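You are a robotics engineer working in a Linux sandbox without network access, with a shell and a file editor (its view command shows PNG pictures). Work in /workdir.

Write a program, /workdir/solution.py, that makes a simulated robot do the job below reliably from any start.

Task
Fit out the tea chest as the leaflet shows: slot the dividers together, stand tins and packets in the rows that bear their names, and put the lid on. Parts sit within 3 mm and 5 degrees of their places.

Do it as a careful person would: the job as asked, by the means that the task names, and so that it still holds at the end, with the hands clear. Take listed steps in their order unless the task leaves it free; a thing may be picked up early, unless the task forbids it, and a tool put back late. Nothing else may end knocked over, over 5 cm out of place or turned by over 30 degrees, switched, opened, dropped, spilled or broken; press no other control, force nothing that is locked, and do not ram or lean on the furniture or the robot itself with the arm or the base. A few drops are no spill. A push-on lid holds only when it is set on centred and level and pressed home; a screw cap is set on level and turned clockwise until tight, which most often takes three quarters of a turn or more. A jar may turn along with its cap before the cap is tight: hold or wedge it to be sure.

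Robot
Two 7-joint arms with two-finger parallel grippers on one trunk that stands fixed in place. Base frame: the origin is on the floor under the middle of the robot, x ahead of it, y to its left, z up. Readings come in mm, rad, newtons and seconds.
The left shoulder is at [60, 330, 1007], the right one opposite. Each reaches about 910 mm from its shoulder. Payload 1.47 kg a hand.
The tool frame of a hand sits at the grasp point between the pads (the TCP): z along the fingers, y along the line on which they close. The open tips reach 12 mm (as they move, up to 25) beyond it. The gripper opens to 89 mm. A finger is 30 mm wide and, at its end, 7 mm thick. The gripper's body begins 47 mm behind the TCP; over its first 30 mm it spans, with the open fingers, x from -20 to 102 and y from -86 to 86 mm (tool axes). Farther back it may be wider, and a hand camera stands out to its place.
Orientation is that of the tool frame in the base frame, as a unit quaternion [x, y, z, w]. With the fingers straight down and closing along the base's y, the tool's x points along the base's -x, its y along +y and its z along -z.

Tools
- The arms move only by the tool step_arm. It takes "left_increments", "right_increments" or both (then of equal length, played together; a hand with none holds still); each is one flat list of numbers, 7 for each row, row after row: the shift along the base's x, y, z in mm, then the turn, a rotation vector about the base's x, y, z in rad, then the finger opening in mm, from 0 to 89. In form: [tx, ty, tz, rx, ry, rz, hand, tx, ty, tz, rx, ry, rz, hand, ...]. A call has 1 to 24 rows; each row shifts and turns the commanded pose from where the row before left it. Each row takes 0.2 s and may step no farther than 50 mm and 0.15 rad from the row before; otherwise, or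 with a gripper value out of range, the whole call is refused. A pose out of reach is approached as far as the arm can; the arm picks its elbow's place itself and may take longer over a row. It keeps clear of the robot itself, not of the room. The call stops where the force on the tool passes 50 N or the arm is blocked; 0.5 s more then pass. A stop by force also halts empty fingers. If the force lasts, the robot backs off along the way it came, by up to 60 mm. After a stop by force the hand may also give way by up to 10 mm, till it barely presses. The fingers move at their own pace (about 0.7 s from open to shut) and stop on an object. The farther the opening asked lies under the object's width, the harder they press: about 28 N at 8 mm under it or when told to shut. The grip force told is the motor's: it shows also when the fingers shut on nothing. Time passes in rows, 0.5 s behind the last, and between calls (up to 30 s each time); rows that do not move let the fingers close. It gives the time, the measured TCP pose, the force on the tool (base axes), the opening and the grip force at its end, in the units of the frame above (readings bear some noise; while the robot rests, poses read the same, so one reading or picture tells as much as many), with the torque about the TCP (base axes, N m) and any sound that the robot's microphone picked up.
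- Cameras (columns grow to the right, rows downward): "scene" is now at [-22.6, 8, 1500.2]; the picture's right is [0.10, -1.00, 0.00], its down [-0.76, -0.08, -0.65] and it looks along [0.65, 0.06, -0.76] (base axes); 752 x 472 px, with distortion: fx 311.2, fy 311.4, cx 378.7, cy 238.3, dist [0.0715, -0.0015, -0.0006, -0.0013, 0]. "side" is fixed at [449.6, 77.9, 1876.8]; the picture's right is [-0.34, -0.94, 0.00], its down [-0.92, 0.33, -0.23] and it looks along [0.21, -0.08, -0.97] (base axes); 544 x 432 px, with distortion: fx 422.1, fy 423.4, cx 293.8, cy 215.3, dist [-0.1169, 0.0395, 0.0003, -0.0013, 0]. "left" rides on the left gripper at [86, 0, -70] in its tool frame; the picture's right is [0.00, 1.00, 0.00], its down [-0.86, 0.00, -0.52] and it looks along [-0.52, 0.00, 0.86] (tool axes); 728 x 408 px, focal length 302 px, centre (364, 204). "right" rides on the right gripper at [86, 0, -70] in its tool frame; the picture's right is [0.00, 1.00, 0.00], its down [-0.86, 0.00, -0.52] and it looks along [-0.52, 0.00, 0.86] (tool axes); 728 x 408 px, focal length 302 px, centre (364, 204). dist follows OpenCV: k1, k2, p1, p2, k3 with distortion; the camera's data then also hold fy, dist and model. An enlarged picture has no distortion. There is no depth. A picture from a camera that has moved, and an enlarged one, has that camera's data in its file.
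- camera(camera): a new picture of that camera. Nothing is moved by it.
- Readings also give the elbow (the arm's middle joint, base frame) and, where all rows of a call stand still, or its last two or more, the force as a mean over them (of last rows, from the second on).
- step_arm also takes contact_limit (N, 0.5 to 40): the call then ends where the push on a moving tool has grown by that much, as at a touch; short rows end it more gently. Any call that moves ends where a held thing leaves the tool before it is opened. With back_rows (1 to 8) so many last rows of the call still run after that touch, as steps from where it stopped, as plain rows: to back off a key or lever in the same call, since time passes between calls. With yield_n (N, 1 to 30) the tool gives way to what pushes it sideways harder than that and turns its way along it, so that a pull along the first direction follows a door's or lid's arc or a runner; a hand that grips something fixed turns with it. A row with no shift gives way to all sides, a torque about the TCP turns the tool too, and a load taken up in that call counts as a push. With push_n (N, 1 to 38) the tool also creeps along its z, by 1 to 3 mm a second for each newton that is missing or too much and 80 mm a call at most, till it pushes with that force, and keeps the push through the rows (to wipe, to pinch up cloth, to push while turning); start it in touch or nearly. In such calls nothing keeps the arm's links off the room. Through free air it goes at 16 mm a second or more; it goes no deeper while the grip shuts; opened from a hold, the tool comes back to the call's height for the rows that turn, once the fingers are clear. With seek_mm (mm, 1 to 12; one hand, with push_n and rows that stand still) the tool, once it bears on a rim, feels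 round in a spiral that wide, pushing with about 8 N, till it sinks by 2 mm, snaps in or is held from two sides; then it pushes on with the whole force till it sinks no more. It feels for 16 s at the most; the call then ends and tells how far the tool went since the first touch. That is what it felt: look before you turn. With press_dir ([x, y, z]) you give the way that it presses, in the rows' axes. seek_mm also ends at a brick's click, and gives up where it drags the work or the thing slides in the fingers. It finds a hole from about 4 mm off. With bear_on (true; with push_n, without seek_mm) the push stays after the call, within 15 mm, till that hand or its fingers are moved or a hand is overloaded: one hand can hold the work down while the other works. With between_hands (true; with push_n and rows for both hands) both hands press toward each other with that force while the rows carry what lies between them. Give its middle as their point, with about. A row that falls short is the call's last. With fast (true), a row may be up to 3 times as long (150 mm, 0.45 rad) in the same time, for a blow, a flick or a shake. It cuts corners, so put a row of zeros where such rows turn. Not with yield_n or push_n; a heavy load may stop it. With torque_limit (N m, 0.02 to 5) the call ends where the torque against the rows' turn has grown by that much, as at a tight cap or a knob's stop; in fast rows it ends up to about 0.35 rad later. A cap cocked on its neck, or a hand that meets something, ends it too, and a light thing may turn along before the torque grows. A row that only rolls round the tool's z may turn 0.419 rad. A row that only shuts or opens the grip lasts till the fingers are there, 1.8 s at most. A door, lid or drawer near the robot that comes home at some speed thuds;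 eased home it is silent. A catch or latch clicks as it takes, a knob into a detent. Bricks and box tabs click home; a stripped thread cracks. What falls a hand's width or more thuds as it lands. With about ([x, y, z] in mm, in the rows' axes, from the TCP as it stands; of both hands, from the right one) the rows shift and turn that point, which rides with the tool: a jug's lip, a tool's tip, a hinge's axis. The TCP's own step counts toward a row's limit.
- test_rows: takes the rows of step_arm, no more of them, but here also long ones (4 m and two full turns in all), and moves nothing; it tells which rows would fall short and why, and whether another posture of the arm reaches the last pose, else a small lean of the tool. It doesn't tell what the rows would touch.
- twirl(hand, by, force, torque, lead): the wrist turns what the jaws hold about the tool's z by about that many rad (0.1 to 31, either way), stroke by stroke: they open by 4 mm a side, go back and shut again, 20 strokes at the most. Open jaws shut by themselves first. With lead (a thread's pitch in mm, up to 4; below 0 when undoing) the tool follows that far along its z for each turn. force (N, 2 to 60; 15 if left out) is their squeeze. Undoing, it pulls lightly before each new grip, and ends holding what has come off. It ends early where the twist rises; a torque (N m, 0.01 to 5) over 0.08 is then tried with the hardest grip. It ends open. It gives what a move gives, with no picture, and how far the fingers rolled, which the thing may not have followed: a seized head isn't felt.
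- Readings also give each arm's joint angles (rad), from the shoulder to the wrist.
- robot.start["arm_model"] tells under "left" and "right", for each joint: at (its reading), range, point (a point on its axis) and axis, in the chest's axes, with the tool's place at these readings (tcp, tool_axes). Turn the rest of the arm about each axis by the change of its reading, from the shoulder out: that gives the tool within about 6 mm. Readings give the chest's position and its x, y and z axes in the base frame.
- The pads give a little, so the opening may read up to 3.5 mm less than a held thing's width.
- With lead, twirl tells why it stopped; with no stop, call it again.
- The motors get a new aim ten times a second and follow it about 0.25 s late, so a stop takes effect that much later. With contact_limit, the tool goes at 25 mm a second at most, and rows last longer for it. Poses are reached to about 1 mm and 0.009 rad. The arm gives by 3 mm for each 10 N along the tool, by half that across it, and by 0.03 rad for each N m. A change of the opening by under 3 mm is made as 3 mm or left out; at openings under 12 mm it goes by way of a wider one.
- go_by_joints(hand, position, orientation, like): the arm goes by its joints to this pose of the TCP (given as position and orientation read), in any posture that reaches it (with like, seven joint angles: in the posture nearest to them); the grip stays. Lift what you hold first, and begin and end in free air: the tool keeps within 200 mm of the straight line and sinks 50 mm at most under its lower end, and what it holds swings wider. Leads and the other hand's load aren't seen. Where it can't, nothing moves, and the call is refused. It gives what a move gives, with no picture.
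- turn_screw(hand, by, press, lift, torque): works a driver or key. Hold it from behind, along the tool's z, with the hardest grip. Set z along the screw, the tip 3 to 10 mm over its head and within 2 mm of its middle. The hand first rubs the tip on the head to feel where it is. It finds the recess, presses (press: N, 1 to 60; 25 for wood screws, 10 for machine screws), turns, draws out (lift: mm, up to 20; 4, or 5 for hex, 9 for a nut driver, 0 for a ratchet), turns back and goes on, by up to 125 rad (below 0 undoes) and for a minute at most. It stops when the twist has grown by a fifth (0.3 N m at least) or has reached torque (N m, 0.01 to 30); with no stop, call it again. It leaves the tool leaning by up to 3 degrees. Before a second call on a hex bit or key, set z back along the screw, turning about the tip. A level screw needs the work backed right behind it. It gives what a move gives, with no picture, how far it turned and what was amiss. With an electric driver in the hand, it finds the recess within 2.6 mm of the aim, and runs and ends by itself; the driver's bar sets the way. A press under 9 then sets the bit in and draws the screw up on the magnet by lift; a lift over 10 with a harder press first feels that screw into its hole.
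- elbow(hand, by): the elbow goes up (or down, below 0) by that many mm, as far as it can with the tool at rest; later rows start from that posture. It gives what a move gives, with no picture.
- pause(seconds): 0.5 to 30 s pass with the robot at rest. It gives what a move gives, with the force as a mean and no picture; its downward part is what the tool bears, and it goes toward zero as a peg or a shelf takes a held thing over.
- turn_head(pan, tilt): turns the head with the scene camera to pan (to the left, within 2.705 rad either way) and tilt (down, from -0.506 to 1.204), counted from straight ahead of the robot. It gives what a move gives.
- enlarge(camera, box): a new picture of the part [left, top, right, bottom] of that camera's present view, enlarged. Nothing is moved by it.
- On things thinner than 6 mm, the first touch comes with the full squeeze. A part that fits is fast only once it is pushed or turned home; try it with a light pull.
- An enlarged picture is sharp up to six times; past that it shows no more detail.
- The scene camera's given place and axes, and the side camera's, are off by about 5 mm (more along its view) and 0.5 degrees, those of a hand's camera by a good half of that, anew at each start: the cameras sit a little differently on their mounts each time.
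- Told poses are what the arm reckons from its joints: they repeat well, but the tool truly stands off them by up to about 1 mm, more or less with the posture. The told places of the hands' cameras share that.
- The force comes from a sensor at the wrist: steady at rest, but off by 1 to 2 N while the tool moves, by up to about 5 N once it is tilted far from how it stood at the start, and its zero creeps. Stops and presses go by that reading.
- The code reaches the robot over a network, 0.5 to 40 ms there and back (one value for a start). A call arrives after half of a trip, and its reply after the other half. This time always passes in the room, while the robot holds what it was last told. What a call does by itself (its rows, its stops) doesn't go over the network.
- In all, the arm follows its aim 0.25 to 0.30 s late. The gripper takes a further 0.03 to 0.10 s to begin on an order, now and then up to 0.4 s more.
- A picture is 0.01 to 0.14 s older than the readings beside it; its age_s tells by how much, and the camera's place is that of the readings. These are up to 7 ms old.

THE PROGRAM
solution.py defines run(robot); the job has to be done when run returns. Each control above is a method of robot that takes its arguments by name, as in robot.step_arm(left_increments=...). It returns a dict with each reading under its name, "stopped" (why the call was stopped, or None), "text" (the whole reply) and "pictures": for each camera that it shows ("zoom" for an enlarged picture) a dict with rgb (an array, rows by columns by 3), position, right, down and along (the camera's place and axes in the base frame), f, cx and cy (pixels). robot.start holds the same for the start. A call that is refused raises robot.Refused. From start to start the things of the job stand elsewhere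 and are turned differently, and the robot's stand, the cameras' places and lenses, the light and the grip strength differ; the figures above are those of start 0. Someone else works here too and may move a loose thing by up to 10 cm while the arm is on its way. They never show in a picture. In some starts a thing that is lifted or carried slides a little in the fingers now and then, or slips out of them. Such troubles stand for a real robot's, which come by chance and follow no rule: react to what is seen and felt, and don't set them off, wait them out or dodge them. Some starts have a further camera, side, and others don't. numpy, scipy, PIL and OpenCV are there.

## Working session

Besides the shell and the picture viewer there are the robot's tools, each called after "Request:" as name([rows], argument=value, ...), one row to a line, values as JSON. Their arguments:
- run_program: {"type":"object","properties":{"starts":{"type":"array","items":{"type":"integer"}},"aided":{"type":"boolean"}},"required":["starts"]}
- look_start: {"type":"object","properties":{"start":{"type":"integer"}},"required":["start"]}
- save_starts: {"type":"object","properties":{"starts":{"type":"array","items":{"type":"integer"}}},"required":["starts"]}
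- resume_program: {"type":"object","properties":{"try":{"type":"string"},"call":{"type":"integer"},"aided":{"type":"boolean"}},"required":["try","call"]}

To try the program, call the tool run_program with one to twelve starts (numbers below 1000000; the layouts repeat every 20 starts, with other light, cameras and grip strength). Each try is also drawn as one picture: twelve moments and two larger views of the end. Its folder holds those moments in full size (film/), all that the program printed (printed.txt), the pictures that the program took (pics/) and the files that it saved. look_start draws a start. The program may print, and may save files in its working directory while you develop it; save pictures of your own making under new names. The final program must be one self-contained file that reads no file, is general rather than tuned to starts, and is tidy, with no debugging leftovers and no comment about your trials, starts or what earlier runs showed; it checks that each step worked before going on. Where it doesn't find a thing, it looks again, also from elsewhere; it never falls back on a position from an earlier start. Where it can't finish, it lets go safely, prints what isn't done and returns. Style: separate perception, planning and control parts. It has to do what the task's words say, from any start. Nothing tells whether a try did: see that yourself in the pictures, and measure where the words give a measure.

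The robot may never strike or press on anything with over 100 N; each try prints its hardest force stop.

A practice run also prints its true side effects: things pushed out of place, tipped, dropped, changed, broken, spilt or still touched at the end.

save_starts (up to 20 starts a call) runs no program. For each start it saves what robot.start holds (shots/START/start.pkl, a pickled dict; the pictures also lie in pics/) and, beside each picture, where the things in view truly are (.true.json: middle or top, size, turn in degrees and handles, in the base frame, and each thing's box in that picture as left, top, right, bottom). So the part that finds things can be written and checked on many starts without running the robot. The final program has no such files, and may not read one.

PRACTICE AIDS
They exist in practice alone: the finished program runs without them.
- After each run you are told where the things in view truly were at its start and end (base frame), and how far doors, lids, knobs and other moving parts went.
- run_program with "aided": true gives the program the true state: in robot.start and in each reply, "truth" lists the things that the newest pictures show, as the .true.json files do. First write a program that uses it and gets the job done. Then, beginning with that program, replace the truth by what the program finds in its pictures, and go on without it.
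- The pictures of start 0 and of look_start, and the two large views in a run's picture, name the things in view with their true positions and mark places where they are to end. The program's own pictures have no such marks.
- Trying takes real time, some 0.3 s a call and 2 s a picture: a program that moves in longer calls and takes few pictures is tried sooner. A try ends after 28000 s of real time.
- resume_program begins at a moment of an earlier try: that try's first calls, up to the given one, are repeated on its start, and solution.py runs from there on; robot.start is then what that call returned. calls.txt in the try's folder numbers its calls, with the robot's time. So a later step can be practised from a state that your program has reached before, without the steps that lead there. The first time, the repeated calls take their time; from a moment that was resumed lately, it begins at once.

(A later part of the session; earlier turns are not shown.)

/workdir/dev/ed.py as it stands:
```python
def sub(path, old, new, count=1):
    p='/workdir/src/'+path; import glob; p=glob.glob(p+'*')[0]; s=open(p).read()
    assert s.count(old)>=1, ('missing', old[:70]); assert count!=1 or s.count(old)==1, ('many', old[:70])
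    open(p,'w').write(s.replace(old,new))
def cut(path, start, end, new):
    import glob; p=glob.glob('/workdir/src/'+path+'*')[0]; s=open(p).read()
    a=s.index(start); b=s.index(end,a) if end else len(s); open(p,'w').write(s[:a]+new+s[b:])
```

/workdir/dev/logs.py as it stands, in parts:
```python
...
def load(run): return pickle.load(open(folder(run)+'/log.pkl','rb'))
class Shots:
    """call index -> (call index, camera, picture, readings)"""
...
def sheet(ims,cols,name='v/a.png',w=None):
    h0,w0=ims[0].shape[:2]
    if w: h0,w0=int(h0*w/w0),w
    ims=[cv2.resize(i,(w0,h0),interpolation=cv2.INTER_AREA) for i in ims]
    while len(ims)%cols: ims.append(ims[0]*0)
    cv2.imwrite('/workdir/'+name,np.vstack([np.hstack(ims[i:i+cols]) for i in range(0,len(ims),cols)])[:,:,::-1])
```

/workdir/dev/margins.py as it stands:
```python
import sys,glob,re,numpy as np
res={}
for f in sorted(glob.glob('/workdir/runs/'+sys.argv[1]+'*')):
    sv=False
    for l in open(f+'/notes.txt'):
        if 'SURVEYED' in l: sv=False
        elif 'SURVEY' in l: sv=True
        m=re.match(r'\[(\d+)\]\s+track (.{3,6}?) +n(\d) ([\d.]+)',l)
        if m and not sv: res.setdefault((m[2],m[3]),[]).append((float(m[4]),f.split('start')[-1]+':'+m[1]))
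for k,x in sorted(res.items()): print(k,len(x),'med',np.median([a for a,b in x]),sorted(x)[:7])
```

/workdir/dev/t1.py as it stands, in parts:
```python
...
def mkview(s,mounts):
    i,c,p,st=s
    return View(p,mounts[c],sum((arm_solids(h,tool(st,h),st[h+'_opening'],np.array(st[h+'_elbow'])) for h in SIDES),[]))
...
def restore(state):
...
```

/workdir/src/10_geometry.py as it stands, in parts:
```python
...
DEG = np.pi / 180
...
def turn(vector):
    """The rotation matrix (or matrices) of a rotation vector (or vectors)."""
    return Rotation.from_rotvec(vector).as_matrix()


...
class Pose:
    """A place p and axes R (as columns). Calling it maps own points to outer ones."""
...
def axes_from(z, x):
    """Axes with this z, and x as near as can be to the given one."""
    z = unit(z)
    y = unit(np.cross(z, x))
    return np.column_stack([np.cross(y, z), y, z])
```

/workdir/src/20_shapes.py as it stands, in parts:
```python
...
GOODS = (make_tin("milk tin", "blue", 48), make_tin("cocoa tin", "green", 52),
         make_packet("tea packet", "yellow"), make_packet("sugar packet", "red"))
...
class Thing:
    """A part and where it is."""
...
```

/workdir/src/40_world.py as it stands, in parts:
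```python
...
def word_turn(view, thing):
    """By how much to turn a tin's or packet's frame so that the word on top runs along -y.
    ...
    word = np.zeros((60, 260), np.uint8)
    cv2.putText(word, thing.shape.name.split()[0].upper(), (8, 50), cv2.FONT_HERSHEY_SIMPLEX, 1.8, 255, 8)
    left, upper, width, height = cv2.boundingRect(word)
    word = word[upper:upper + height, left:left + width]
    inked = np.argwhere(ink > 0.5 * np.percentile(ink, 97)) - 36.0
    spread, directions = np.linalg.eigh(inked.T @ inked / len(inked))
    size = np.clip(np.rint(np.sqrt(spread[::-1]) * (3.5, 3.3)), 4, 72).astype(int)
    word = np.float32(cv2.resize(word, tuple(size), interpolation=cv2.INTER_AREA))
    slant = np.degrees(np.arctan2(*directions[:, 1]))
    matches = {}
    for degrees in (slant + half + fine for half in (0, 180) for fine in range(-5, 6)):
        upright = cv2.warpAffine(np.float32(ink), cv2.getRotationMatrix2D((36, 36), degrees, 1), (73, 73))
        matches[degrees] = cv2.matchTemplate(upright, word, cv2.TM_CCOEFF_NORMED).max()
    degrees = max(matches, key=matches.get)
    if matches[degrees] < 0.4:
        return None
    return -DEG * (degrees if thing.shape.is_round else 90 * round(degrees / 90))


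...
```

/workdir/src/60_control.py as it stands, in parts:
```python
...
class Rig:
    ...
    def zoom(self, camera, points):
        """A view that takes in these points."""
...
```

Request:
run_program(starts=[124,126,127,128,129,130,131,132,133,134], aided=true)

```text
start 124: the program ran to its end; ended at 593 s after 467 calls; force stops 0; side effects: none; picture: runs/026_start124/film.png
truly, at the start (base frame, mm): milk tin middle [769.0, -160.0, 752.0], turned -90.0 degrees; milk tin middle [684.0, -312.0, 752.0], turned -90.0 degrees; milk tin middle [599.0, -160.0, 752.0], turned -90.0 degrees; cocoa tin middle [769.0, -236.0, 754.0], turned -90.0 degrees; cocoa tin middle [684.0, -388.0, 754.0], turned -90.0 degrees; cocoa tin middle [599.0, -236.0, 754.0], turned -90.0 degrees; tea packet middle [769.0, -312.0, 753.0], turned -90.0 degrees; tea packet middle [684.0, -160.0, 753.0], turned -90.0 degrees; tea packet middle [599.0, -312.0, 753.0], turned -90.0 degrees; sugar packet middle [769.0, -388.0, 753.0], turned -90.0 degrees; sugar packet middle [684.0, -236.0, 753.0], turned -90.0 degrees; sugar packet middle [599.0, -388.0, 753.0], turned -90.0 degrees; long divider middle [819.0, 40.0, 742.0], turned -90.0 degrees; long divider middle [859.0, 40.0, 742.0], turned -90.0 degrees; short divider middle [558.0, 345.0, 742.0], turned -90.0 degrees; short divider middle [594.0, 345.0, 742.0], turned -90.0 degrees
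truly, at the end (base frame, mm): milk tin middle [670.0, 139.0, 760.0], turned -87.0 degrees; milk tin middle [604.0, 139.0, 760.0], turned -86.0 degrees; milk tin middle [735.0, 138.0, 760.0], turned -88.0 degrees; cocoa tin middle [736.0, 73.0, 762.0], turned -89.0 degrees; cocoa tin middle [604.0, 72.0, 762.0], turned -90.0 degrees; cocoa tin middle [670.0, 73.0, 762.0], turned -91.0 degrees; tea packet middle [603.0, 7.0, 761.0], turned -90.0 degrees; tea packet middle [736.0, 7.0, 761.0], turned -90.0 degrees; tea packet middle [670.0, 7.0, 761.0], turned -90.0 degrees; sugar packet middle [603.0, -59.0, 761.0], turned -90.0 degrees; sugar packet middle [735.0, -59.0, 761.0], turned -90.0 degrees; sugar packet middle [669.0, -59.0, 761.0], turned -90.0 degrees; long divider middle [637.0, 40.0, 750.0], turned -90.0 degrees; long divider middle [703.0, 40.0, 750.0], turned -90.0 degrees; short divider middle [670.0, 39.0, 750.0], turned 180.0 degrees; short divider middle [670.0, -27.0, 750.0], turned 180.0 degrees
The tea chest is fitted out.
calls 468 pics 94 cpu 85 sim 592.7

start 126: the program ran to its end; ended at 623 s after 486 calls; force stops 0; side effects: none; picture: runs/026_start126/film.png
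truly, at the start (base frame, mm): milk tin middle [769.0, -160.0, 752.0], turned -90.0 degrees; milk tin middle [684.0, -312.0, 752.0], turned -90.0 degrees; milk tin middle [599.0, -160.0, 752.0], turned -90.0 degrees; cocoa tin middle [769.0, -236.0, 754.0], turned -90.0 degrees; cocoa tin middle [684.0, -388.0, 754.0], turned -90.0 degrees; cocoa tin middle [599.0, -236.0, 754.0], turned -90.0 degrees; tea packet middle [769.0, -312.0, 753.0], turned -90.0 degrees; tea packet middle [684.0, -160.0, 753.0], turned -90.0 degrees; tea packet middle [599.0, -312.0, 753.0], turned -90.0 degrees; sugar packet middle [769.0, -388.0, 753.0], turned -90.0 degrees; sugar packet middle [684.0, -236.0, 753.0], turned -90.0 degrees; sugar packet middle [599.0, -388.0, 753.0], turned -90.0 degrees; long divider middle [819.0, 40.0, 742.0], turned -90.0 degrees; long divider middle [859.0, 40.0, 742.0], turned -90.0 degrees; short divider middle [558.0, 345.0, 742.0], turned -90.0 degrees; short divider middle [594.0, 345.0, 742.0], turned -90.0 degrees
truly, at the end (base frame, mm): milk tin middle [670.0, 139.0, 760.0], turned -88.0 degrees; milk tin middle [605.0, 139.0, 760.0], turned -89.0 degrees; milk tin middle [737.0, 137.0, 760.0], turned -88.0 degrees; cocoa tin middle [736.0, 72.0, 762.0], turned -90.0 degrees; cocoa tin middle [605.0, 73.0, 762.0], turned -90.0 degrees; cocoa tin middle [669.0, 72.0, 762.0], turned -90.0 degrees; tea packet middle [603.0, 7.0, 761.0], turned -90.0 degrees; tea packet middle [736.0, 6.0, 761.0], turned -90.0 degrees; tea packet middle [670.0, 7.0, 761.0], turned -90.0 degrees; sugar packet middle [604.0, -60.0, 761.0], turned -90.0 degrees; sugar packet middle [736.0, -59.0, 761.0], turned -90.0 degrees; sugar packet middle [669.0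, -59.0, 761.0], turned -90.0 degrees; long divider middle [637.0, 39.0, 750.0], turned -90.0 degrees; long divider middle [703.0, 39.0, 750.0], turned -90.0 degrees; short divider middle [670.0, 39.0, 750.0], turned -180.0 degrees; short divider middle [670.0, -27.0, 750.0], turned 180.0 degrees
The tea chest is fitted out.
calls 487 pics 94 cpu 84 sim 622.5

start 127: the program ran to its end; ended at 737 s after 523 calls; force stops 0; side effects: none; picture: runs/026_start127/film.png
truly, at the start (base frame, mm): milk tin middle [769.0, -160.0, 752.0], turned -90.0 degrees; milk tin middle [684.0, -312.0, 752.0], turned -90.0 degrees; milk tin middle [599.0, -160.0, 752.0], turned -90.0 degrees; cocoa tin middle [769.0, -236.0, 754.0], turned -90.0 degrees; cocoa tin middle [684.0, -388.0, 754.0], turned -90.0 degrees; cocoa tin middle [599.0, -236.0, 754.0], turned -90.0 degrees; tea packet middle [769.0, -312.0, 753.0], turned -90.0 degrees; tea packet middle [684.0, -160.0, 753.0], turned -90.0 degrees; tea packet middle [599.0, -312.0, 753.0], turned -90.0 degrees; sugar packet middle [769.0, -388.0, 753.0], turned -90.0 degrees; sugar packet middle [684.0, -236.0, 753.0], turned -90.0 degrees; sugar packet middle [599.0, -388.0, 753.0], turned -90.0 degrees; long divider middle [819.0, 40.0, 742.0], turned -90.0 degrees; long divider middle [859.0, 40.0, 742.0], turned -90.0 degrees; short divider middle [558.0, 345.0, 742.0], turned -90.0 degrees; short divider middle [594.0, 345.0, 742.0], turned -90.0 degrees
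truly, at the end (base frame, mm): milk tin middle [670.0, 139.0, 760.0], turned -89.0 degrees; milk tin middle [604.0, 139.0, 760.0], turned -89.0 degrees; milk tin middle [736.0, 138.0, 760.0], turned -88.0 degrees; cocoa tin middle [737.0, 72.0, 762.0], turned -91.0 degrees; cocoa tin middle [604.0, 72.0, 762.0], turned -89.0 degrees; cocoa tin middle [671.0, 73.0, 762.0], turned -90.0 degrees; tea packet middle [604.0, 6.0, 761.0], turned -90.0 degrees; tea packet middle [737.0, 6.0, 761.0], turned -90.0 degrees; tea packet middle [670.0, 6.0, 761.0], turned -90.0 degrees; sugar packet middle [604.0, -59.0, 761.0], turned -90.0 degrees; sugar packet middle [736.0, -60.0, 761.0], turned -90.0 degrees; sugar packet middle [670.0, -60.0, 761.0], turned -90.0 degrees; long divider middle [637.0, 39.0, 750.0], turned -90.0 degrees; long divider middle [703.0, 39.0, 750.0], turned -90.0 degrees; short divider middle [670.0, 39.0, 750.0], turned -180.0 degrees; short divider middle [670.0, -27.0, 750.0], turned -180.0 degrees
Looking again: the fingers missed the milk tin.
Looking again: the lid slipped out of the fingers.
The tea chest is fitted out.
calls 524 pics 114 cpu 155 sim 736.8

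start 128: the program ran to its end; ended at 619 s after 474 calls; force stops 0; side effects: none; picture: runs/026_start128/film.png
truly, at the start (base frame, mm): milk tin middle [769.0, -160.0, 752.0], turned -90.0 degrees; milk tin middle [684.0, -312.0, 752.0], turned -90.0 degrees; milk tin middle [599.0, -160.0, 752.0], turned -90.0 degrees; cocoa tin middle [769.0, -236.0, 754.0], turned -90.0 degrees; cocoa tin middle [684.0, -388.0, 754.0], turned -90.0 degrees; cocoa tin middle [599.0, -236.0, 754.0], turned -90.0 degrees; tea packet middle [769.0, -312.0, 753.0], turned -90.0 degrees; tea packet middle [684.0, -160.0, 753.0], turned -90.0 degrees; tea packet middle [599.0, -312.0, 753.0], turned -90.0 degrees; sugar packet middle [769.0, -388.0, 753.0], turned -90.0 degrees; sugar packet middle [684.0, -236.0, 753.0], turned -90.0 degrees; sugar packet middle [599.0, -388.0, 753.0], turned -90.0 degrees; long divider middle [819.0, 40.0, 742.0], turned -90.0 degrees; long divider middle [859.0, 40.0, 742.0], turned -90.0 degrees; short divider middle [558.0, 345.0, 742.0], turned -90.0 degrees; short divider middle [594.0, 345.0, 742.0], turned -90.0 degrees
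truly, at the end (base frame, mm): milk tin middle [669.0, 139.0, 760.0], turned -88.0 degrees; milk tin middle [604.0, 139.0, 760.0], turned -87.0 degrees; milk tin middle [736.0, 139.0, 760.0], turned -90.0 degrees; cocoa tin middle [736.0, 73.0, 762.0], turned -90.0 degrees; cocoa tin middle [603.0, 73.0, 762.0], turned -89.0 degrees; cocoa tin middle [671.0, 72.0, 762.0], turned -90.0 degrees; tea packet middle [604.0, 7.0, 761.0], turned -90.0 degrees; tea packet middle [736.0, 7.0, 761.0], turned -91.0 degrees; tea packet middle [670.0, 7.0, 761.0], turned -90.0 degrees; sugar packet middle [603.0, -60.0, 761.0], turned -90.0 degrees; sugar packet middle [736.0, -59.0, 761.0], turned -90.0 degrees; sugar packet middle [669.0, -60.0, 761.0], turned -90.0 degrees; long divider middle [636.0, 40.0, 750.0], turned -90.0 degrees; long divider middle [702.0, 39.0, 750.0], turned -90.0 degrees; short divider middle [669.0, 40.0, 750.0], turned 180.0 degrees; short divider middle [669.0, -27.0, 750.0], turned 180.0 degrees
The tea chest is fitted out.
calls 475 pics 94 cpu 83 sim 619.2

start 129: the program ran to its end; ended at 620 s after 478 calls; force stops 0; side effects: none; picture: runs/026_start129/film.png
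truly, at the start (base frame, mm): milk tin middle [769.0, -160.0, 752.0], turned -90.0 degrees; milk tin middle [684.0, -312.0, 752.0], turned -90.0 degrees; milk tin middle [599.0, -160.0, 752.0], turned -90.0 degrees; cocoa tin middle [769.0, -236.0, 754.0], turned -90.0 degrees; cocoa tin middle [684.0, -388.0, 754.0], turned -90.0 degrees; cocoa tin middle [599.0, -236.0, 754.0], turned -90.0 degrees; tea packet middle [769.0, -312.0, 753.0], turned -90.0 degrees; tea packet middle [684.0, -160.0, 753.0], turned -90.0 degrees; tea packet middle [599.0, -312.0, 753.0], turned -90.0 degrees; sugar packet middle [769.0, -388.0, 753.0], turned -90.0 degrees; sugar packet middle [684.0, -236.0, 753.0], turned -90.0 degrees; sugar packet middle [599.0, -388.0, 753.0], turned -90.0 degrees; long divider middle [819.0, 40.0, 742.0], turned -90.0 degrees; long divider middle [859.0, 40.0, 742.0], turned -90.0 degrees; short divider middle [558.0, 345.0, 742.0], turned -90.0 degrees; short divider middle [594.0, 345.0, 742.0], turned -90.0 degrees
truly, at the end (base frame, mm): milk tin middle [670.0, 139.0, 760.0], turned -88.0 degrees; milk tin middle [604.0, 138.0, 760.0], turned -88.0 degrees; milk tin middle [736.0, 139.0, 760.0], turned -88.0 degrees; cocoa tin middle [736.0, 72.0, 762.0], turned -89.0 degrees; cocoa tin middle [604.0, 73.0, 762.0], turned -90.0 degrees; cocoa tin middle [670.0, 73.0, 762.0], turned -89.0 degrees; tea packet middle [736.0, 7.0, 761.0], turned -90.0 degrees; tea packet middle [670.0, 7.0, 761.0], turned -90.0 degrees; tea packet middle [603.0, 6.0, 761.0], turned -90.0 degrees; sugar packet middle [736.0, -59.0, 761.0], turned -90.0 degrees; sugar packet middle [603.0, -60.0, 761.0], turned -90.0 degrees; sugar packet middle [670.0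, -59.0, 761.0], turned -90.0 degrees; long divider middle [637.0, 39.0, 750.0], turned -90.0 degrees; long divider middle [703.0, 40.0, 750.0], turned -90.0 degrees; short divider middle [670.0, 39.0, 750.0], turned -180.0 degrees; short divider middle [670.0, -27.0, 750.0], turned -180.0 degrees
The tea chest is fitted out.
calls 479 pics 97 cpu 83 sim 619.9

start 130: the program ran to its end; ended at 650 s after 507 calls; force stops 0; side effects: none; picture: runs/026_start130/film.png
truly, at the start (base frame, mm): milk tin middle [769.0, -160.0, 752.0], turned -90.0 degrees; milk tin middle [684.0, -312.0, 752.0], turned -90.0 degrees; milk tin middle [599.0, -160.0, 752.0], turned -90.0 degrees; cocoa tin middle [769.0, -236.0, 754.0], turned -90.0 degrees; cocoa tin middle [684.0, -388.0, 754.0], turned -90.0 degrees; cocoa tin middle [599.0, -236.0, 754.0], turned -90.0 degrees; tea packet middle [769.0, -312.0, 753.0], turned -90.0 degrees; tea packet middle [684.0, -160.0, 753.0], turned -90.0 degrees; tea packet middle [599.0, -312.0, 753.0], turned -90.0 degrees; sugar packet middle [769.0, -388.0, 753.0], turned -90.0 degrees; sugar packet middle [684.0, -236.0, 753.0], turned -90.0 degrees; sugar packet middle [599.0, -388.0, 753.0], turned -90.0 degrees; long divider middle [819.0, 40.0, 742.0], turned -90.0 degrees; long divider middle [859.0, 40.0, 742.0], turned -90.0 degrees; short divider middle [558.0, 345.0, 742.0], turned -90.0 degrees; short divider middle [594.0, 345.0, 742.0], turned -90.0 degrees
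truly, at the end (base frame, mm): milk tin middle [670.0, 139.0, 760.0], turned -86.0 degrees; milk tin middle [604.0, 139.0, 760.0], turned -87.0 degrees; milk tin middle [736.0, 139.0, 760.0], turned -86.0 degrees; cocoa tin middle [736.0, 73.0, 762.0], turned -90.0 degrees; cocoa tin middle [604.0, 73.0, 762.0], turned -90.0 degrees; cocoa tin middle [670.0, 73.0, 762.0], turned -89.0 degrees; tea packet middle [604.0, 7.0, 761.0], turned -91.0 degrees; tea packet middle [736.0, 7.0, 761.0], turned -90.0 degrees; tea packet middle [670.0, 7.0, 761.0], turned -90.0 degrees; sugar packet middle [735.0, -60.0, 761.0], turned -90.0 degrees; sugar packet middle [604.0, -60.0, 761.0], turned -90.0 degrees; sugar packet middle [670.0, -60.0, 761.0], turned -90.0 degrees; long divider middle [637.0, 40.0, 750.0], turned -90.0 degrees; long divider middle [703.0, 40.0, 750.0], turned -90.0 degrees; short divider middle [670.0, 39.0, 750.0], turned -180.0 degrees; short divider middle [670.0, -27.0, 750.0], turned -180.0 degrees
Looking again: the cocoa tin is not where it was.
The tea chest is fitted out.
calls 508 pics 105 cpu 98 sim 650.3

start 131: the program ran to its end; ended at 608 s after 464 calls; force stops 0; side effects: none; picture: runs/026_start131/film.png
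truly, at the start (base frame, mm): milk tin middle [769.0, -160.0, 752.0], turned -90.0 degrees; milk tin middle [684.0, -312.0, 752.0], turned -90.0 degrees; milk tin middle [599.0, -160.0, 752.0], turned -90.0 degrees; cocoa tin middle [769.0, -236.0, 754.0], turned -90.0 degrees; cocoa tin middle [684.0, -388.0, 754.0], turned -90.0 degrees; cocoa tin middle [599.0, -236.0, 754.0], turned -90.0 degrees; tea packet middle [769.0, -312.0, 753.0], turned -90.0 degrees; tea packet middle [684.0, -160.0, 753.0], turned -90.0 degrees; tea packet middle [599.0, -312.0, 753.0], turned -90.0 degrees; sugar packet middle [769.0, -388.0, 753.0], turned -90.0 degrees; sugar packet middle [684.0, -236.0, 753.0], turned -90.0 degrees; sugar packet middle [599.0, -388.0, 753.0], turned -90.0 degrees; long divider middle [819.0, 40.0, 742.0], turned -90.0 degrees; long divider middle [859.0, 40.0, 742.0], turned -90.0 degrees; short divider middle [558.0, 345.0, 742.0], turned -90.0 degrees; short divider middle [594.0, 345.0, 742.0], turned -90.0 degrees
truly, at the end (base frame, mm): milk tin middle [670.0, 139.0, 760.0], turned -90.0 degrees; milk tin middle [604.0, 138.0, 760.0], turned -87.0 degrees; milk tin middle [736.0, 138.0, 760.0], turned -89.0 degrees; cocoa tin middle [737.0, 72.0, 762.0], turned -91.0 degrees; cocoa tin middle [604.0, 72.0, 762.0], turned -89.0 degrees; cocoa tin middle [671.0, 73.0, 762.0], turned -90.0 degrees; tea packet middle [604.0, 7.0, 761.0], turned -91.0 degrees; tea packet middle [736.0, 6.0, 761.0], turned -90.0 degrees; tea packet middle [670.0, 7.0, 761.0], turned -90.0 degrees; sugar packet middle [735.0, -59.0, 761.0], turned -90.0 degrees; sugar packet middle [604.0, -60.0, 761.0], turned -90.0 degrees; sugar packet middle [669.0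, -60.0, 761.0], turned -90.0 degrees; long divider middle [637.0, 39.0, 750.0], turned -90.0 degrees; long divider middle [703.0, 40.0, 750.0], turned -90.0 degrees; short divider middle [670.0, 39.0, 750.0], turned -180.0 degrees; short divider middle [670.0, -27.0, 750.0], turned -180.0 degrees
The tea chest is fitted out.
calls 465 pics 95 cpu 83 sim 607.7

start 132: the program ran to its end; ended at 677 s after 512 calls; force stops 0; side effects: none; picture: runs/026_start132/film.png
truly, at the start (base frame, mm): milk tin middle [769.0, -160.0, 752.0], turned -90.0 degrees; milk tin middle [684.0, -312.0, 752.0], turned -90.0 degrees; milk tin middle [599.0, -160.0, 752.0], turned -90.0 degrees; cocoa tin middle [769.0, -236.0, 754.0], turned -90.0 degrees; cocoa tin middle [684.0, -388.0, 754.0], turned -90.0 degrees; cocoa tin middle [599.0, -236.0, 754.0], turned -90.0 degrees; tea packet middle [769.0, -312.0, 753.0], turned -90.0 degrees; tea packet middle [684.0, -160.0, 753.0], turned -90.0 degrees; tea packet middle [599.0, -312.0, 753.0], turned -90.0 degrees; sugar packet middle [769.0, -388.0, 753.0], turned -90.0 degrees; sugar packet middle [684.0, -236.0, 753.0], turned -90.0 degrees; sugar packet middle [599.0, -388.0, 753.0], turned -90.0 degrees; long divider middle [819.0, 40.0, 742.0], turned -90.0 degrees; long divider middle [859.0, 40.0, 742.0], turned -90.0 degrees; short divider middle [558.0, 345.0, 742.0], turned -90.0 degrees; short divider middle [594.0, 345.0, 742.0], turned -90.0 degrees
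truly, at the end (base frame, mm): milk tin middle [669.0, 139.0, 760.0], turned -88.0 degrees; milk tin middle [604.0, 139.0, 760.0], turned -87.0 degrees; milk tin middle [736.0, 139.0, 760.0], turned -89.0 degrees; cocoa tin middle [736.0, 73.0, 762.0], turned -90.0 degrees; cocoa tin middle [604.0, 73.0, 762.0], turned -89.0 degrees; cocoa tin middle [670.0, 73.0, 762.0], turned -89.0 degrees; tea packet middle [605.0, 7.0, 761.0], turned -90.0 degrees; tea packet middle [736.0, 7.0, 761.0], turned -90.0 degrees; tea packet middle [670.0, 7.0, 761.0], turned -90.0 degrees; sugar packet middle [604.0, -59.0, 761.0], turned -90.0 degrees; sugar packet middle [736.0, -59.0, 761.0], turned -90.0 degrees; sugar packet middle [670.0, -59.0, 761.0], turned -90.0 degrees; long divider middle [637.0, 39.0, 750.0], turned -90.0 degrees; long divider middle [703.0, 40.0, 750.0], turned -90.0 degrees; short divider middle [670.0, 39.0, 750.0], turned -180.0 degrees; short divider middle [670.0, -27.0, 750.0], turned -180.0 degrees
Looking again: the sugar packet is not where it was.
The tea chest is fitted out.
calls 513 pics 110 cpu 114 sim 676.8

start 133: the program ran to its end; ended at 617 s after 483 calls; force stops 0; side effects: none; picture: runs/026_start133/film.png
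truly, at the start (base frame, mm): milk tin middle [769.0, -160.0, 752.0], turned -90.0 degrees; milk tin middle [684.0, -312.0, 752.0], turned -90.0 degrees; milk tin middle [599.0, -160.0, 752.0], turned -90.0 degrees; cocoa tin middle [769.0, -236.0, 754.0], turned -90.0 degrees; cocoa tin middle [684.0, -388.0, 754.0], turned -90.0 degrees; cocoa tin middle [599.0, -236.0, 754.0], turned -90.0 degrees; tea packet middle [769.0, -312.0, 753.0], turned -90.0 degrees; tea packet middle [684.0, -160.0, 753.0], turned -90.0 degrees; tea packet middle [599.0, -312.0, 753.0], turned -90.0 degrees; sugar packet middle [769.0, -388.0, 753.0], turned -90.0 degrees; sugar packet middle [684.0, -236.0, 753.0], turned -90.0 degrees; sugar packet middle [599.0, -388.0, 753.0], turned -90.0 degrees; long divider middle [819.0, 40.0, 742.0], turned -90.0 degrees; long divider middle [859.0, 40.0, 742.0], turned -90.0 degrees; short divider middle [558.0, 345.0, 742.0], turned -90.0 degrees; short divider middle [594.0, 345.0, 742.0], turned -90.0 degrees
truly, at the end (base frame, mm): milk tin middle [670.0, 139.0, 760.0], turned -87.0 degrees; milk tin middle [604.0, 139.0, 760.0], turned -87.0 degrees; milk tin middle [735.0, 140.0, 760.0], turned -88.0 degrees; cocoa tin middle [735.0, 73.0, 762.0], turned -90.0 degrees; cocoa tin middle [603.0, 73.0, 762.0], turned -90.0 degrees; cocoa tin middle [671.0, 72.0, 762.0], turned -89.0 degrees; tea packet middle [605.0, 8.0, 761.0], turned -90.0 degrees; tea packet middle [736.0, 7.0, 761.0], turned -90.0 degrees; tea packet middle [671.0, 6.0, 761.0], turned -90.0 degrees; sugar packet middle [603.0, -60.0, 761.0], turned -90.0 degrees; sugar packet middle [735.0, -59.0, 761.0], turned -90.0 degrees; sugar packet middle [671.0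, -60.0, 761.0], turned -90.0 degrees; long divider middle [637.0, 40.0, 750.0], turned -90.0 degrees; long divider middle [703.0, 40.0, 750.0], turned -90.0 degrees; short divider middle [670.0, 39.0, 750.0], turned 180.0 degrees; short divider middle [669.0, -26.0, 750.0], turned 180.0 degrees
The tea chest is fitted out.
calls 484 pics 97 cpu 85 sim 617.0

start 134: the program ran to its end; ended at 632 s after 490 calls; force stops 0; side effects: none; picture: runs/026_start134/film.png
truly, at the start (base frame, mm): milk tin middle [769.0, -160.0, 752.0], turned -90.0 degrees; milk tin middle [684.0, -312.0, 752.0], turned -90.0 degrees; milk tin middle [599.0, -160.0, 752.0], turned -90.0 degrees; cocoa tin middle [769.0, -236.0, 754.0], turned -90.0 degrees; cocoa tin middle [684.0, -388.0, 754.0], turned -90.0 degrees; cocoa tin middle [599.0, -236.0, 754.0], turned -90.0 degrees; tea packet middle [769.0, -312.0, 753.0], turned -90.0 degrees; tea packet middle [684.0, -160.0, 753.0], turned -90.0 degrees; tea packet middle [599.0, -312.0, 753.0], turned -90.0 degrees; sugar packet middle [769.0, -388.0, 753.0], turned -90.0 degrees; sugar packet middle [684.0, -236.0, 753.0], turned -90.0 degrees; sugar packet middle [599.0, -388.0, 753.0], turned -90.0 degrees; long divider middle [819.0, 40.0, 742.0], turned -90.0 degrees; long divider middle [859.0, 40.0, 742.0], turned -90.0 degrees; short divider middle [558.0, 345.0, 742.0], turned -90.0 degrees; short divider middle [594.0, 345.0, 742.0], turned -90.0 degrees
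truly, at the end (base frame, mm): milk tin middle [670.0, 139.0, 760.0], turned -87.0 degrees; milk tin middle [604.0, 138.0, 760.0], turned -89.0 degrees; milk tin middle [736.0, 139.0, 760.0], turned -87.0 degrees; cocoa tin middle [736.0, 72.0, 762.0], turned -91.0 degrees; cocoa tin middle [604.0, 73.0, 762.0], turned -90.0 degrees; cocoa tin middle [670.0, 73.0, 762.0], turned -90.0 degrees; tea packet middle [604.0, 7.0, 761.0], turned -90.0 degrees; tea packet middle [736.0, 7.0, 761.0], turned -90.0 degrees; tea packet middle [670.0, 7.0, 761.0], turned -90.0 degrees; sugar packet middle [603.0, -60.0, 761.0], turned -90.0 degrees; sugar packet middle [736.0, -60.0, 761.0], turned -90.0 degrees; sugar packet middle [670.0, -59.0, 761.0], turned -90.0 degrees; long divider middle [637.0, 39.0, 750.0], turned -90.0 degrees; long divider middle [703.0, 39.0, 750.0], turned -90.0 degrees; short divider middle [670.0, 39.0, 750.0], turned -180.0 degrees; short divider middle [670.0, -27.0, 750.0], turned -180.0 degrees
Looking again: the sugar packet is not where it was.
The tea chest is fitted out.
calls 491 pics 104 cpu 110 sim 631.9
```

```bash
cd /workdir; ./ev 026_start127 3; n=$(grep "TROUBLE the fingers" runs/026_start127/notes.txt | sed 's/\[\([0-9]*\)\].*/\1/'); ./nt 026_start127 $((n-5)) $((n+1)); python3 dev/margins.py 026 | cut -c1-200
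```

```text
[294] TROUBLE the fingers missed the milk tin
[311] FOUND milk tin [683 -313 751] yaw 0 up [0 0] | [0 1 0] yaw -90 tilt 0
[311] FOUND sugar packet [713 -249 752] yaw -0 up [0 0] | [-0 1 0] yaw -91 tilt 0
[311] PLAN milk tin [683 -313 751] yaw 0 up [0 0] right cost 3 w 47 op 58 toolz [10 2 -99] -> place [603 137 759] yaw 0 up [-0 0]
[325] FILLED milk tin misfit 0.11
[466] TROUBLE the lid slipped out of the fingers
[485] FOUND lid [770 349 727] yaw -0 up [0 0] 
[485] PLAN lid [770 349 727] yaw -0 up [0 0] left cost 0 w 27 op 54 toolz [17 -0 -98] -> place [669 38 742] yaw -0 up [-0 0]
[519] FILLED lid misfit 0.0
[289] track chest n1 0.70 [669.5 38.8 728.2] yaw -0.0 up [-0. 0.] d [0. -0.3 0.5] [-0. -0. -0.] 
[289] track milk t n1 0.72 [669.7 138.5 760.5] yaw -0.0 up [-0. -0.] d [0.2 0.7 0.3] [0. -0. 0.] | [0.3 0.5 -0.5] yaw -89.0 tilt 0
[289] FILLED milk tin misfit 0.25
[289] PLAN milk tin [684.2 -313.7 751.7] yaw 0.0 up [0. 0.] right cost 0 w 47.0 op 64 toolz [10.5 0. -99.5] -> place [603.5 137.8 760.2] yaw -0.0 up [-0. 0.] cpu 52
[290] r t354 n15 [15.6 -451.8 -15.3] -> [683.7 -314. 805.5] F [0.2 0.2 -0.6] op 64.5 
[291] track milk t n1 0.86 [683.4 -313. 752. ] yaw 0.0 up [-0. 0.] d [-0.8 0.7 0.3] [-0. -0. 0.] | [0.6 1. 0. ] yaw -90.0 tilt 0
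[291] approach True
[292] r t355 n1 [-0.7 1.1 -0.2] -> [683.6 -313.1 805.9] F [0.1 0.4 -0.5] op 64.5 
[293] r t357 n5 [-0.6 0.2 -23. ] -> [683.1 -312.4 788.6] F [-0.1 0.2 0.6] op 64.5 TOUCH 
[294] r t358 n2 [-0.1 -0.5 16.7] -> [683.2 -313.2 805.3] F [-0.2 -0.1 -0.4] op 64.5 
[294] TROUBLE the fingers missed the milk tin
[295] r t360 n5 [-45. -1.2 102.4] -> [637.6 -313.9 908. ] F [-0.1 0.4 -0.1] op 64.5 
('chest', '1') 370 med 0.71 [(0.43, '131:435'), (0.43, '131:435'), (0.49, '124:439'), (0.49, '124:439'), (0.49, '128:442'), (0.49, '128:442'), (0.49, '131:439')]
('cocoa', '1') 91 med 0.84 [(0.0, '130:332'), (0.56, '126:348'), (0.6, '131:325'), (0.63, '124:331'), (0.64, '133:347'), (0.65, '130:363'), (0.66, '126:362')]
('lid', '1') 12 med 0.74 [(0.65, '131:428'), (0.7, '132:451'), (0.71, '129:442'), (0.73, '127:487'), (0.73, '133:448'), (0.74, '126:451'), (0.74, '128:435')]
('lid', '2') 10 med 0.82 [(0.6, '132:463'), (0.62, '128:448'), (0.76, '131:441'), (0.81, '127:500'), (0.82, '129:455'), (0.82, '132:483'), (0.82, '133:461')]
('lid', '3') 21 med 0.83 [(0.8, '131:437'), (0.81, '133:457'), (0.81, '134:486'), (0.82, '126:460'), (0.82, '126:482'), (0.82, '129:451'), (0.82, '131:460')]
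('long d', '1') 20 med 0.73 [(0.59, '131:73'), (0.64, '128:75'), (0.65, '129:77'), (0.65, '134:75'), (0.66, '133:76'), (0.68, '127:75'), (0.7, '124:76')]
('long d', '3') 40 med 0.755 [(0.7, '131:117'), (0.7, '131:88'), (0.71, '126:124'), (0.71, '127:120'), (0.71, '127:87'), (0.72, '124:41'), (0.72, '128:120')]
('milk t', '1') 94 med 0.85 [(0.58, '126:302'), (0.63, '131:284'), (0.66, '129:275'), (0.66, '131:270'), (0.66, '133:303'), (0.67, '132:271'), (0.67, '132:286')]
('short', '1') 30 med 0.8 [(0.71, '132:213'), (0.74, '124:212'), (0.75, '127:215'), (0.76, '130:222'), (0.77, '126:225'), (0.77, '129:217'), (0.77, '134:213')]
('short', '3') 60 med 0.71 [(0.6, '126:188'), (0.61, '126:236'), (0.62, '131:163'), (0.63, '126:174'), (0.63, '132:163'), (0.63, '133:170'), (0.63, '133:184')]
('sugar', '1') 95 med 0.87 [(0.02, '134:406'), (0.07, '132:383'), (0.57, '132:415'), (0.59, '126:429'), (0.66, '133:429'), (0.67, '130:446'), (0.69, '131:393')]
('tea pa', '1') 92 med 0.865 [(0.55, '134:375'), (0.58, '126:375'), (0.61, '134:389'), (0.63, '131:352'), (0.65, '133:376'), (0.66, '124:357'), (0.66, '128:363')]
```

```bash
cd /workdir; ./nt 026_start130 262 283 | cut -c1-190
```

```text
[262] l t300 n1 [-0.5 0.1 -1.2] -> [666.5 106. 776.6] F [-2.5 1. 7.7] op 5.9 [670.1 106.7 749.6] yaw 0.0 up [0.1 0.1] | no truth near
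[263] l t301 n1 [-0.8 0.2 -1.2] -> [666.5 106. 776.5] F [-1.3 0.9 8.2] op 5.9 [670.2 106.7 749.5] yaw 0.0 up [-0.1 0.1] | no truth near
[263] push_home True
[264] l t303 n1 [0. 0. 0.] -> [666.3 106. 776.5] F [-0.7 -0.2 0.7] op 20.1 
[265] l t304 n3 [-0.9 0.4 32.7] -> [663.7 106.4 802.7] F [0. -0.6 0.6] op 20.1 
[266] track chest n1 0.72 [670.1 39.9 728.1] yaw 0.0 up [0. -0.] d [0.5 0. 0.1] [-0. 0. -0.] 
[268] track short n3 0.79 [670.4 106. 749.9] yaw 0.0 up [-0.1 0.5] d [0.2 0. -0.1] [-0.5 -0.1 0. ] | no truth near
[268] FILLED short divider misfit 0.11
[268] PLAN milk tin [599.2 -160.4 752. ] yaw -0.0 up [0. 0.] left cost 21 w 47.0 op 64 toolz [10.5 -0. -99.5] -> place [736.1 139. 760.1] yaw 0.0 up [0. -0.] cpu 48
[269] r t306 n1 [0. 0. 0.] -> [638.9 -249.5 918. ] F [0. -0.2 -0.2] op 88.8 
[271] l t312 n11 [-64.5 -266.7 2.5] -> [598.9 -160.2 805.8] F [-0.1 0.4 0.1] op 64.0 
[272] track milk t n1 0.88 [599.2 -160.1 752. ] yaw -0.0 up [-0. 0.] d [-0. 0.4 0.1] [-0. -0. 0.] | [-0.2 0.1 -0. ] yaw -90.0 tilt 0
[272] approach True
[273] l t313 n1 [-0.2 0.1 -0.4] -> [599.2 -160.4 805.3] F [-0.2 0.1 0.2] op 64.0 
[274] l t315 n5 [-0.5 0.3 -22.3] -> [597.9 -159.9 782.2] F [-0.2 0.1 0.5] op 64.0 
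[275] l t316 n1 [0.8 -0.2 0.8] -> [599.2 -160. 783.5] F [-0.3 0.4 0.5] op 64.0 
[276] l t317 n1 [0. 0. 0.] -> [599.2 -160.1 784. ] F [-0.3 0.1 0.6] op 46.9 
[277] l t321 n17 [136.9 299. 46. ] -> [735.9 139.8 829.2] F [-0.1 0.2 -1.3] op 46.9 [735.9 139.8 797.2] yaw 0.2 up [0. -0.] | [0.1 0.2 -0.2] yaw -88.0 tilt 0
[278] track chest n1 0.74 [669.6 39.8 727.8] yaw 0.1 up [0. -0.] d [-0.5 -0.1 -0.2] [0. 0. 0.1] 
[278] track milk t n1 0.87 [735.7 140.2 797.3] yaw 0.1 up [-0.2 0.1] d [-0.2 -0.5 -0.1] [-0.2 0.2 0.1] | [0.3 -0.2 -0.3] yaw -88.0 tilt 0
[279] l t323 n5 [-0.1 -1.4 -32.6] -> [736. 138.6 795.7] F [-0.1 -0.5 -0.9] op 46.9 [735.8 139.3 763.8] yaw -0.1 up [-0.2 -0.4] | [-0.8 -0.3 0.2] yaw -87.0 tilt 0
[280] l t324 n1 [-0.2 -0.2 0.9] -> [736.3 137.7 797.3] F [0.1 -0.3 -1.4] op 46.9 [735.8 138.1 765.4] yaw 0.3 up [0.3 0.2] | [-0.8 -0.1 -0.4] yaw -86.0 tilt 1
[281] l t325 n1 [-0.5 0.7 -0.7] -> [735.7 138.7 796.5] F [0.1 -0.3 -1.3] op 46.9 [735.5 139.1 764.6] yaw -0.2 up [-0.2 0.2] | [-0.5 -0.1 0.4] yaw -87.0 tilt 0
[282] l t326 n4 [0.1 -0.3 -7.9] -> [736.1 138.2 792.2] F [0.5 -0.5 2.4] op 46.9 [735.9 138.8 760.3] yaw 0.3 up [-0.2 -0.2] | [0.1 0.2 -0.3] yaw -86.0 tilt 0
[283] l t327 n1 [0. 0. 0.] -> [735.3 138.3 787.8] F [-0.4 0. 0.1] op 54.1 
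```

```bash
cd /workdir; cat > dev/t23.py <<'E'
# word_turn against truth, for held tins (measure_load) and standing ones
exec(open('/workdir/dev/t1.py').read())
import re
def cases(prefix):
    for f in sorted(glob.glob(f'/workdir/runs/{prefix}*')):
        run=f.split('/')[-1]; S=Shots(run)
        for l in open(f+'/notes.txt'):
            m=re.match(r'\[(\d+)\]\s+track (milk t|cocoa) +n1 ([\d.]+) \[([^\]]*)\] yaw (\S+) up \[([^\]]*)\].*\| true-est \[([^\]]*)\] yaw (\S+) tilt',l)
            if m and float(m[3])>.5:
                c=int(m[1]); W,mo=restore(S.log[c][2]['state']); p=np.array(m[4].split(),float); up=np.array(m[6].split(),float)*DEG
                shape=GOODS[m[2]=='cocoa']; t=Thing(shape,Pose(p,axes_from((up[0],up[1],1),turn(float(m[5])*DEG*Z)[:,0])))
                kind='held' if p[2]>785 else 'placed' if p[1]>0 else 'start'
                yield run,c,mkview(S[c],mo),t,kind,float(m[8])+90-float(m[5])
if __name__=='__main__':
    res={}
    for run,c,v,t,kind,true in cases(sys.argv[1]):
        r=word_turn(v,t); res.setdefault((t.shape.name,kind),[]).append(np.nan if r is None else r/DEG-true)
    np.set_printoptions(precision=1)
    for k,x in sorted(res.items()): x=np.array(x); print(k,len(x),'none',np.isnan(x).sum(),'mean %.1f sd %.1f'%(np.nanmean(x),np.nanstd(x)),np.nanmin(x),np.nanmax(x))
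E
python3 dev/t23.py 026
```

```text
('cocoa tin', 'held') 30 none 0 mean -0.1 sd 0.6 -0.9476702578146003 1.0673267935698925
('cocoa tin', 'placed') 30 none 0 mean -0.2 sd 0.4 -1.0126050049141964 0.7192541341908473
('cocoa tin', 'start') 30 none 0 mean -0.1 sd 0.3 -0.6509571126486191 0.6642451880860222
('milk tin', 'held') 31 none 0 mean -1.9 sd 0.9 -3.6607648233342944 -0.09844784236911597
('milk tin', 'placed') 32 none 0 mean -2.8 sd 1.3 -5.199956749649519 -0.19108783121456308
('milk tin', 'start') 31 none 0 mean -2.3 sd 0.9 -3.7575005901865137 -0.8394141723682244
```

```bash
cd /workdir; python3 - <<'E'
import sys; sys.path.insert(0,'dev')
from ed import *
cut('40','''    slant = np.degrees(np.arctan2(*directions[:, 1]))''','''    if matches[degrees] < 0.4:''','''
    def upright(degrees):
        return cv2.warpAffine(np.float32(ink), cv2.getRotationMatrix2D((36, 36), degrees, 1), (73, 73))

    # Level, a line of capitals has its sharpest top and bottom.
    slants = np.degrees(np.arctan2(*directions[:, 1])) + np.arange(-8, 8.1, 0.5)
    slant = max(slants, key=lambda degrees: (np.diff(upright(degrees).sum(1)) ** 2).sum())
    matches = {degrees: cv2.matchTemplate(upright(degrees), word, cv2.TM_CCOEFF_NORMED).max()
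               for degrees in (slant, slant + 180)}
    degrees = max(matches, key=matches.get)
''')
E
python3 dev/t23.py 026;  python3 dev/t23.py 025; python3 dev/t23.py 012
```

```text
('cocoa tin', 'held') 30 none 0 mean 0.1 sd 0.4 -0.9476702578146003 1.1933214598266153
('cocoa tin', 'placed') 30 none 0 mean -0.1 sd 0.6 -1.2297027242352656 1.1682519123958681
('cocoa tin', 'start') 30 none 0 mean 0.0 sd 0.2 -0.33577818451034513 0.28508537070723117
('milk tin', 'held') 31 none 0 mean -0.4 sd 0.7 -1.937899961281763 0.7266021384272774
('milk tin', 'placed') 32 none 0 mean -0.4 sd 0.6 -1.8984157903306387 0.5364268807176409
('milk tin', 'start') 31 none 0 mean -0.1 sd 0.1 -0.25750059018651317 0.17977022243623364
('cocoa tin', 'held') 15 none 0 mean 0.1 sd 0.6 -0.9671599325349367 1.1332369016713326
('cocoa tin', 'placed') 18 none 1 mean 0.1 sd 0.6 -0.8085686015048525 1.3445607423555532
('cocoa tin', 'start') 43 none 14 mean -49.5 sd 124.1 -360.11056610339585 0.7326618537362606
('milk tin', 'held') 16 none 0 mean 0.1 sd 0.5 -0.73494312794756 0.7483339172689458
('milk tin', 'placed') 17 none 0 mean -0.1 sd 0.6 -1.7870621759029899 0.8530776484481204
('milk tin', 'start') 29 none 8 mean -34.2 sd 105.5 -359.67025426271925 0.9145631678696242
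('cocoa tin', 'held') 27 none 0 mean 0.1 sd 0.3 -0.22527283943390752 0.8261480985569267
('cocoa tin', 'placed') 27 none 0 mean 0.1 sd 0.5 -1.0326700209669832 1.0707858682330174
('cocoa tin', 'start') 28 none 0 mean 0.0 sd 0.2 -0.23734290383481807 0.8780566970610583
('milk tin', 'held') 27 none 0 mean 0.1 sd 0.2 -0.4821077853611191 0.6625395361092341
('milk tin', 'placed') 27 none 0 mean 0.0 sd 0.3 -0.9529278912317418 0.7088478163489212
('milk tin', 'start') 27 none 0 mean 0.0 sd 0.1 -0.3022723537971238 0.20006887412364105
```

```bash
cd /workdir; sed -e 's/(milk t|cocoa)/(tea pa|sugar)/' -e "s/GOODS\[m\[2\]=='cocoa'\]/GOODS[2+(m[2]=='sugar')]/" -e 's/r\/DEG-true)/(r\/DEG-true+180)%360-180)/' dev/t23.py > /tmp/t23b.py; python3 /tmp/t23b.py 026;  python3 /tmp/t23b.py 025; python3 - <<'E'
import sys; sys.path.insert(0,'/workdir/dev')
from logs import *
import glob
for f in sorted(glob.glob('/workdir/runs/02[56]*')):
    log=load(f.split('/')[-1]); R=[l[2] for l in log if not isinstance(l[2],str) and 'left_elbow' in l[2]]
    le=np.array([r['left_elbow'] for r in R]); re=np.array([r['right_elbow'] for r in R])
    F=max(np.linalg.norm(r[s+'_wrist_force']) for r in R for s in('left','right'))
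    print(f[-12:],'L y max %.0f zmin %.0f'%(le[:,1].max(),le[:,2].min()),'R y min %.0f zmin %.0f'%(re[:,1].min(),re[:,2].min()),'F %.0f'%F,'refused',sum(isinstance(l[2],str) for l in log), 'start L',le[0])
E
cat runs/026_start127/printed.txt | head
```

```text
('sugar packet', 'held') 30 none 0 mean 0.1 sd 0.3 -0.5 0.5999999999999943
('sugar packet', 'start') 63 none 0 mean -0.1 sd 0.2 -0.6999999999999886 0.6999999999999886
('tea packet', 'held') 30 none 0 mean 0.1 sd 0.3 -0.4000000000000057 0.5999999999999943
('tea packet', 'placed') 30 none 0 mean 0.1 sd 0.3 -0.5999999999999943 0.5999999999999943
('tea packet', 'start') 32 none 0 mean -0.2 sd 0.2 -0.5 0.19999999999998863
('sugar packet', 'held') 15 none 0 mean 0.2 sd 0.3 -0.30000000000001137 0.6999999999999886
('sugar packet', 'start') 33 none 0 mean 0.1 sd 0.2 -0.19999999999998863 0.5999999999999943
('tea packet', 'held') 16 none 0 mean 0.2 sd 0.3 -0.5 1.0
('tea packet', 'placed') 15 none 0 mean 0.2 sd 0.3 -0.19999999999998863 0.8000000000000114
('tea packet', 'start') 26 none 2 mean 0.1 sd 0.3 -0.30000000000001137 0.6999999999999886
025_start115 L y max 486 zmin 1034 R y min -421 zmin 1059 F 13 refused 0 start L [  45.   341.1 1304.1]
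025_start121 L y max 367 zmin 1031 R y min -449 zmin 1060 F 11 refused 0 start L [  87.   313.2 1302.9]
025_start122 L y max 384 zmin 1033 R y min -446 zmin 1061 F 13 refused 0 start L [  75.   350.1 1303.8]
025_start123 L y max 363 zmin 1036 R y min -491 zmin 1058 F 13 refused 0 start L [  89.1  311.9 1303.1]
025_start124 L y max 365 zmin 1032 R y min -354 zmin 1204 F 10 refused 0 start L [  62.  344. 1304.]
025_start125 L y max 364 zmin 1025 R y min -468 zmin 1071 F 12 refused 0 start L [  46.9  346.9 1304.2]
026_start124 L y max 368 zmin 1031 R y min -358 zmin 1066 F 11 refused 0 start L [  62.  344. 1304.]
026_start126 L y max 359 zmin 1031 R y min -358 zmin 1060 F 12 refused 0 start L [  54.1  351.1 1303.9]
026_start127 L y max 367 zmin 1034 R y min -471 zmin 1068 F 13 refused 0 start L [  46.   358.1 1302.9]
026_start128 L y max 361 zmin 1031 R y min -356 zmin 1064 F 12 refused 0 start L [ 166.8  339.1 1285. ]
026_start129 L y max 361 zmin 1030 R y min -440 zmin 1067 F 13 refused 0 start L [  74.  338. 1304.]
026_start130 L y max 368 zmin 1030 R y min -495 zmin 1061 F 11 refused 0 start L [  78.9  321.  1304. ]
026_start131 L y max 364 zmin 1036 R y min -355 zmin 1066 F 11 refused 0 start L [  83.9  314.2 1302.9]
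026_start132 L y max 367 zmin 1033 R y min -355 zmin 1066 F 10 refused 0 start L [  78.9  321.1 1304.1]
026_start133 L y max 357 zmin 1033 R y min -503 zmin 1054 F 11 refused 0 start L [  80.1  321.  1303.8]
026_start134 L y max 368 zmin 1033 R y min -354 zmin 1067 F 11 refused 0 start L [  75.9  330.  1303.8]
Looking again: the fingers missed the milk tin.
Looking again: the lid slipped out of the fingers.
The tea chest is fitted out.
calls 524 pics 114 cpu 155 sim 736.8
```

```bash
cd /workdir; ls v pics | head -40; cat > /tmp/a.py <<'E'
exec(open('/workdir/dev/t1.py').read())
import glob
im=cv2.imread(sorted(glob.glob('/workdir/runs/026_start124/pics/*zoom.png'))[0]); print(im.shape)
S=Shots('026_start124'); print([(i,S.at[i][0]) for i in list(S.at)[:12]])
sheet([S[i][2]['rgb'] for i in list(S.at)[:2]],2)
E
python3 /tmp/a.py; grep -l leaflet -r dev/*.py | head
```

```text
pics:

v:
a.png
b.png
c.png
o_chest_close.png
o_chest_top.png
o_groove_close.png
o_groove_l.png
o_groove_r.png
o_lid_side.png
o_lid_top.png
o_long_hold.png
o_long_hold2.png
o_long_tilt.png
o_long_top.png
o_short_hold.png
o_short_side.png
o_short_side_z.png
o_short_top.png
scene0.png
scene1.png
side0.png
side1.png
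(472, 752, 3)
[(4, 'scene'), (5, 'scene'), (6, 'scene'), (8, 'left'), (14, 'left'), (18, 'right'), (20, 'right'), (23, 'scene'), (24, 'scene'), (25, 'scene'), (27, 'left'), (39, 'left')]
dev/e7.py
dev/shim.py
dev/t17.py
dev/t19.py
dev/t6.py
dev/t8.py
```

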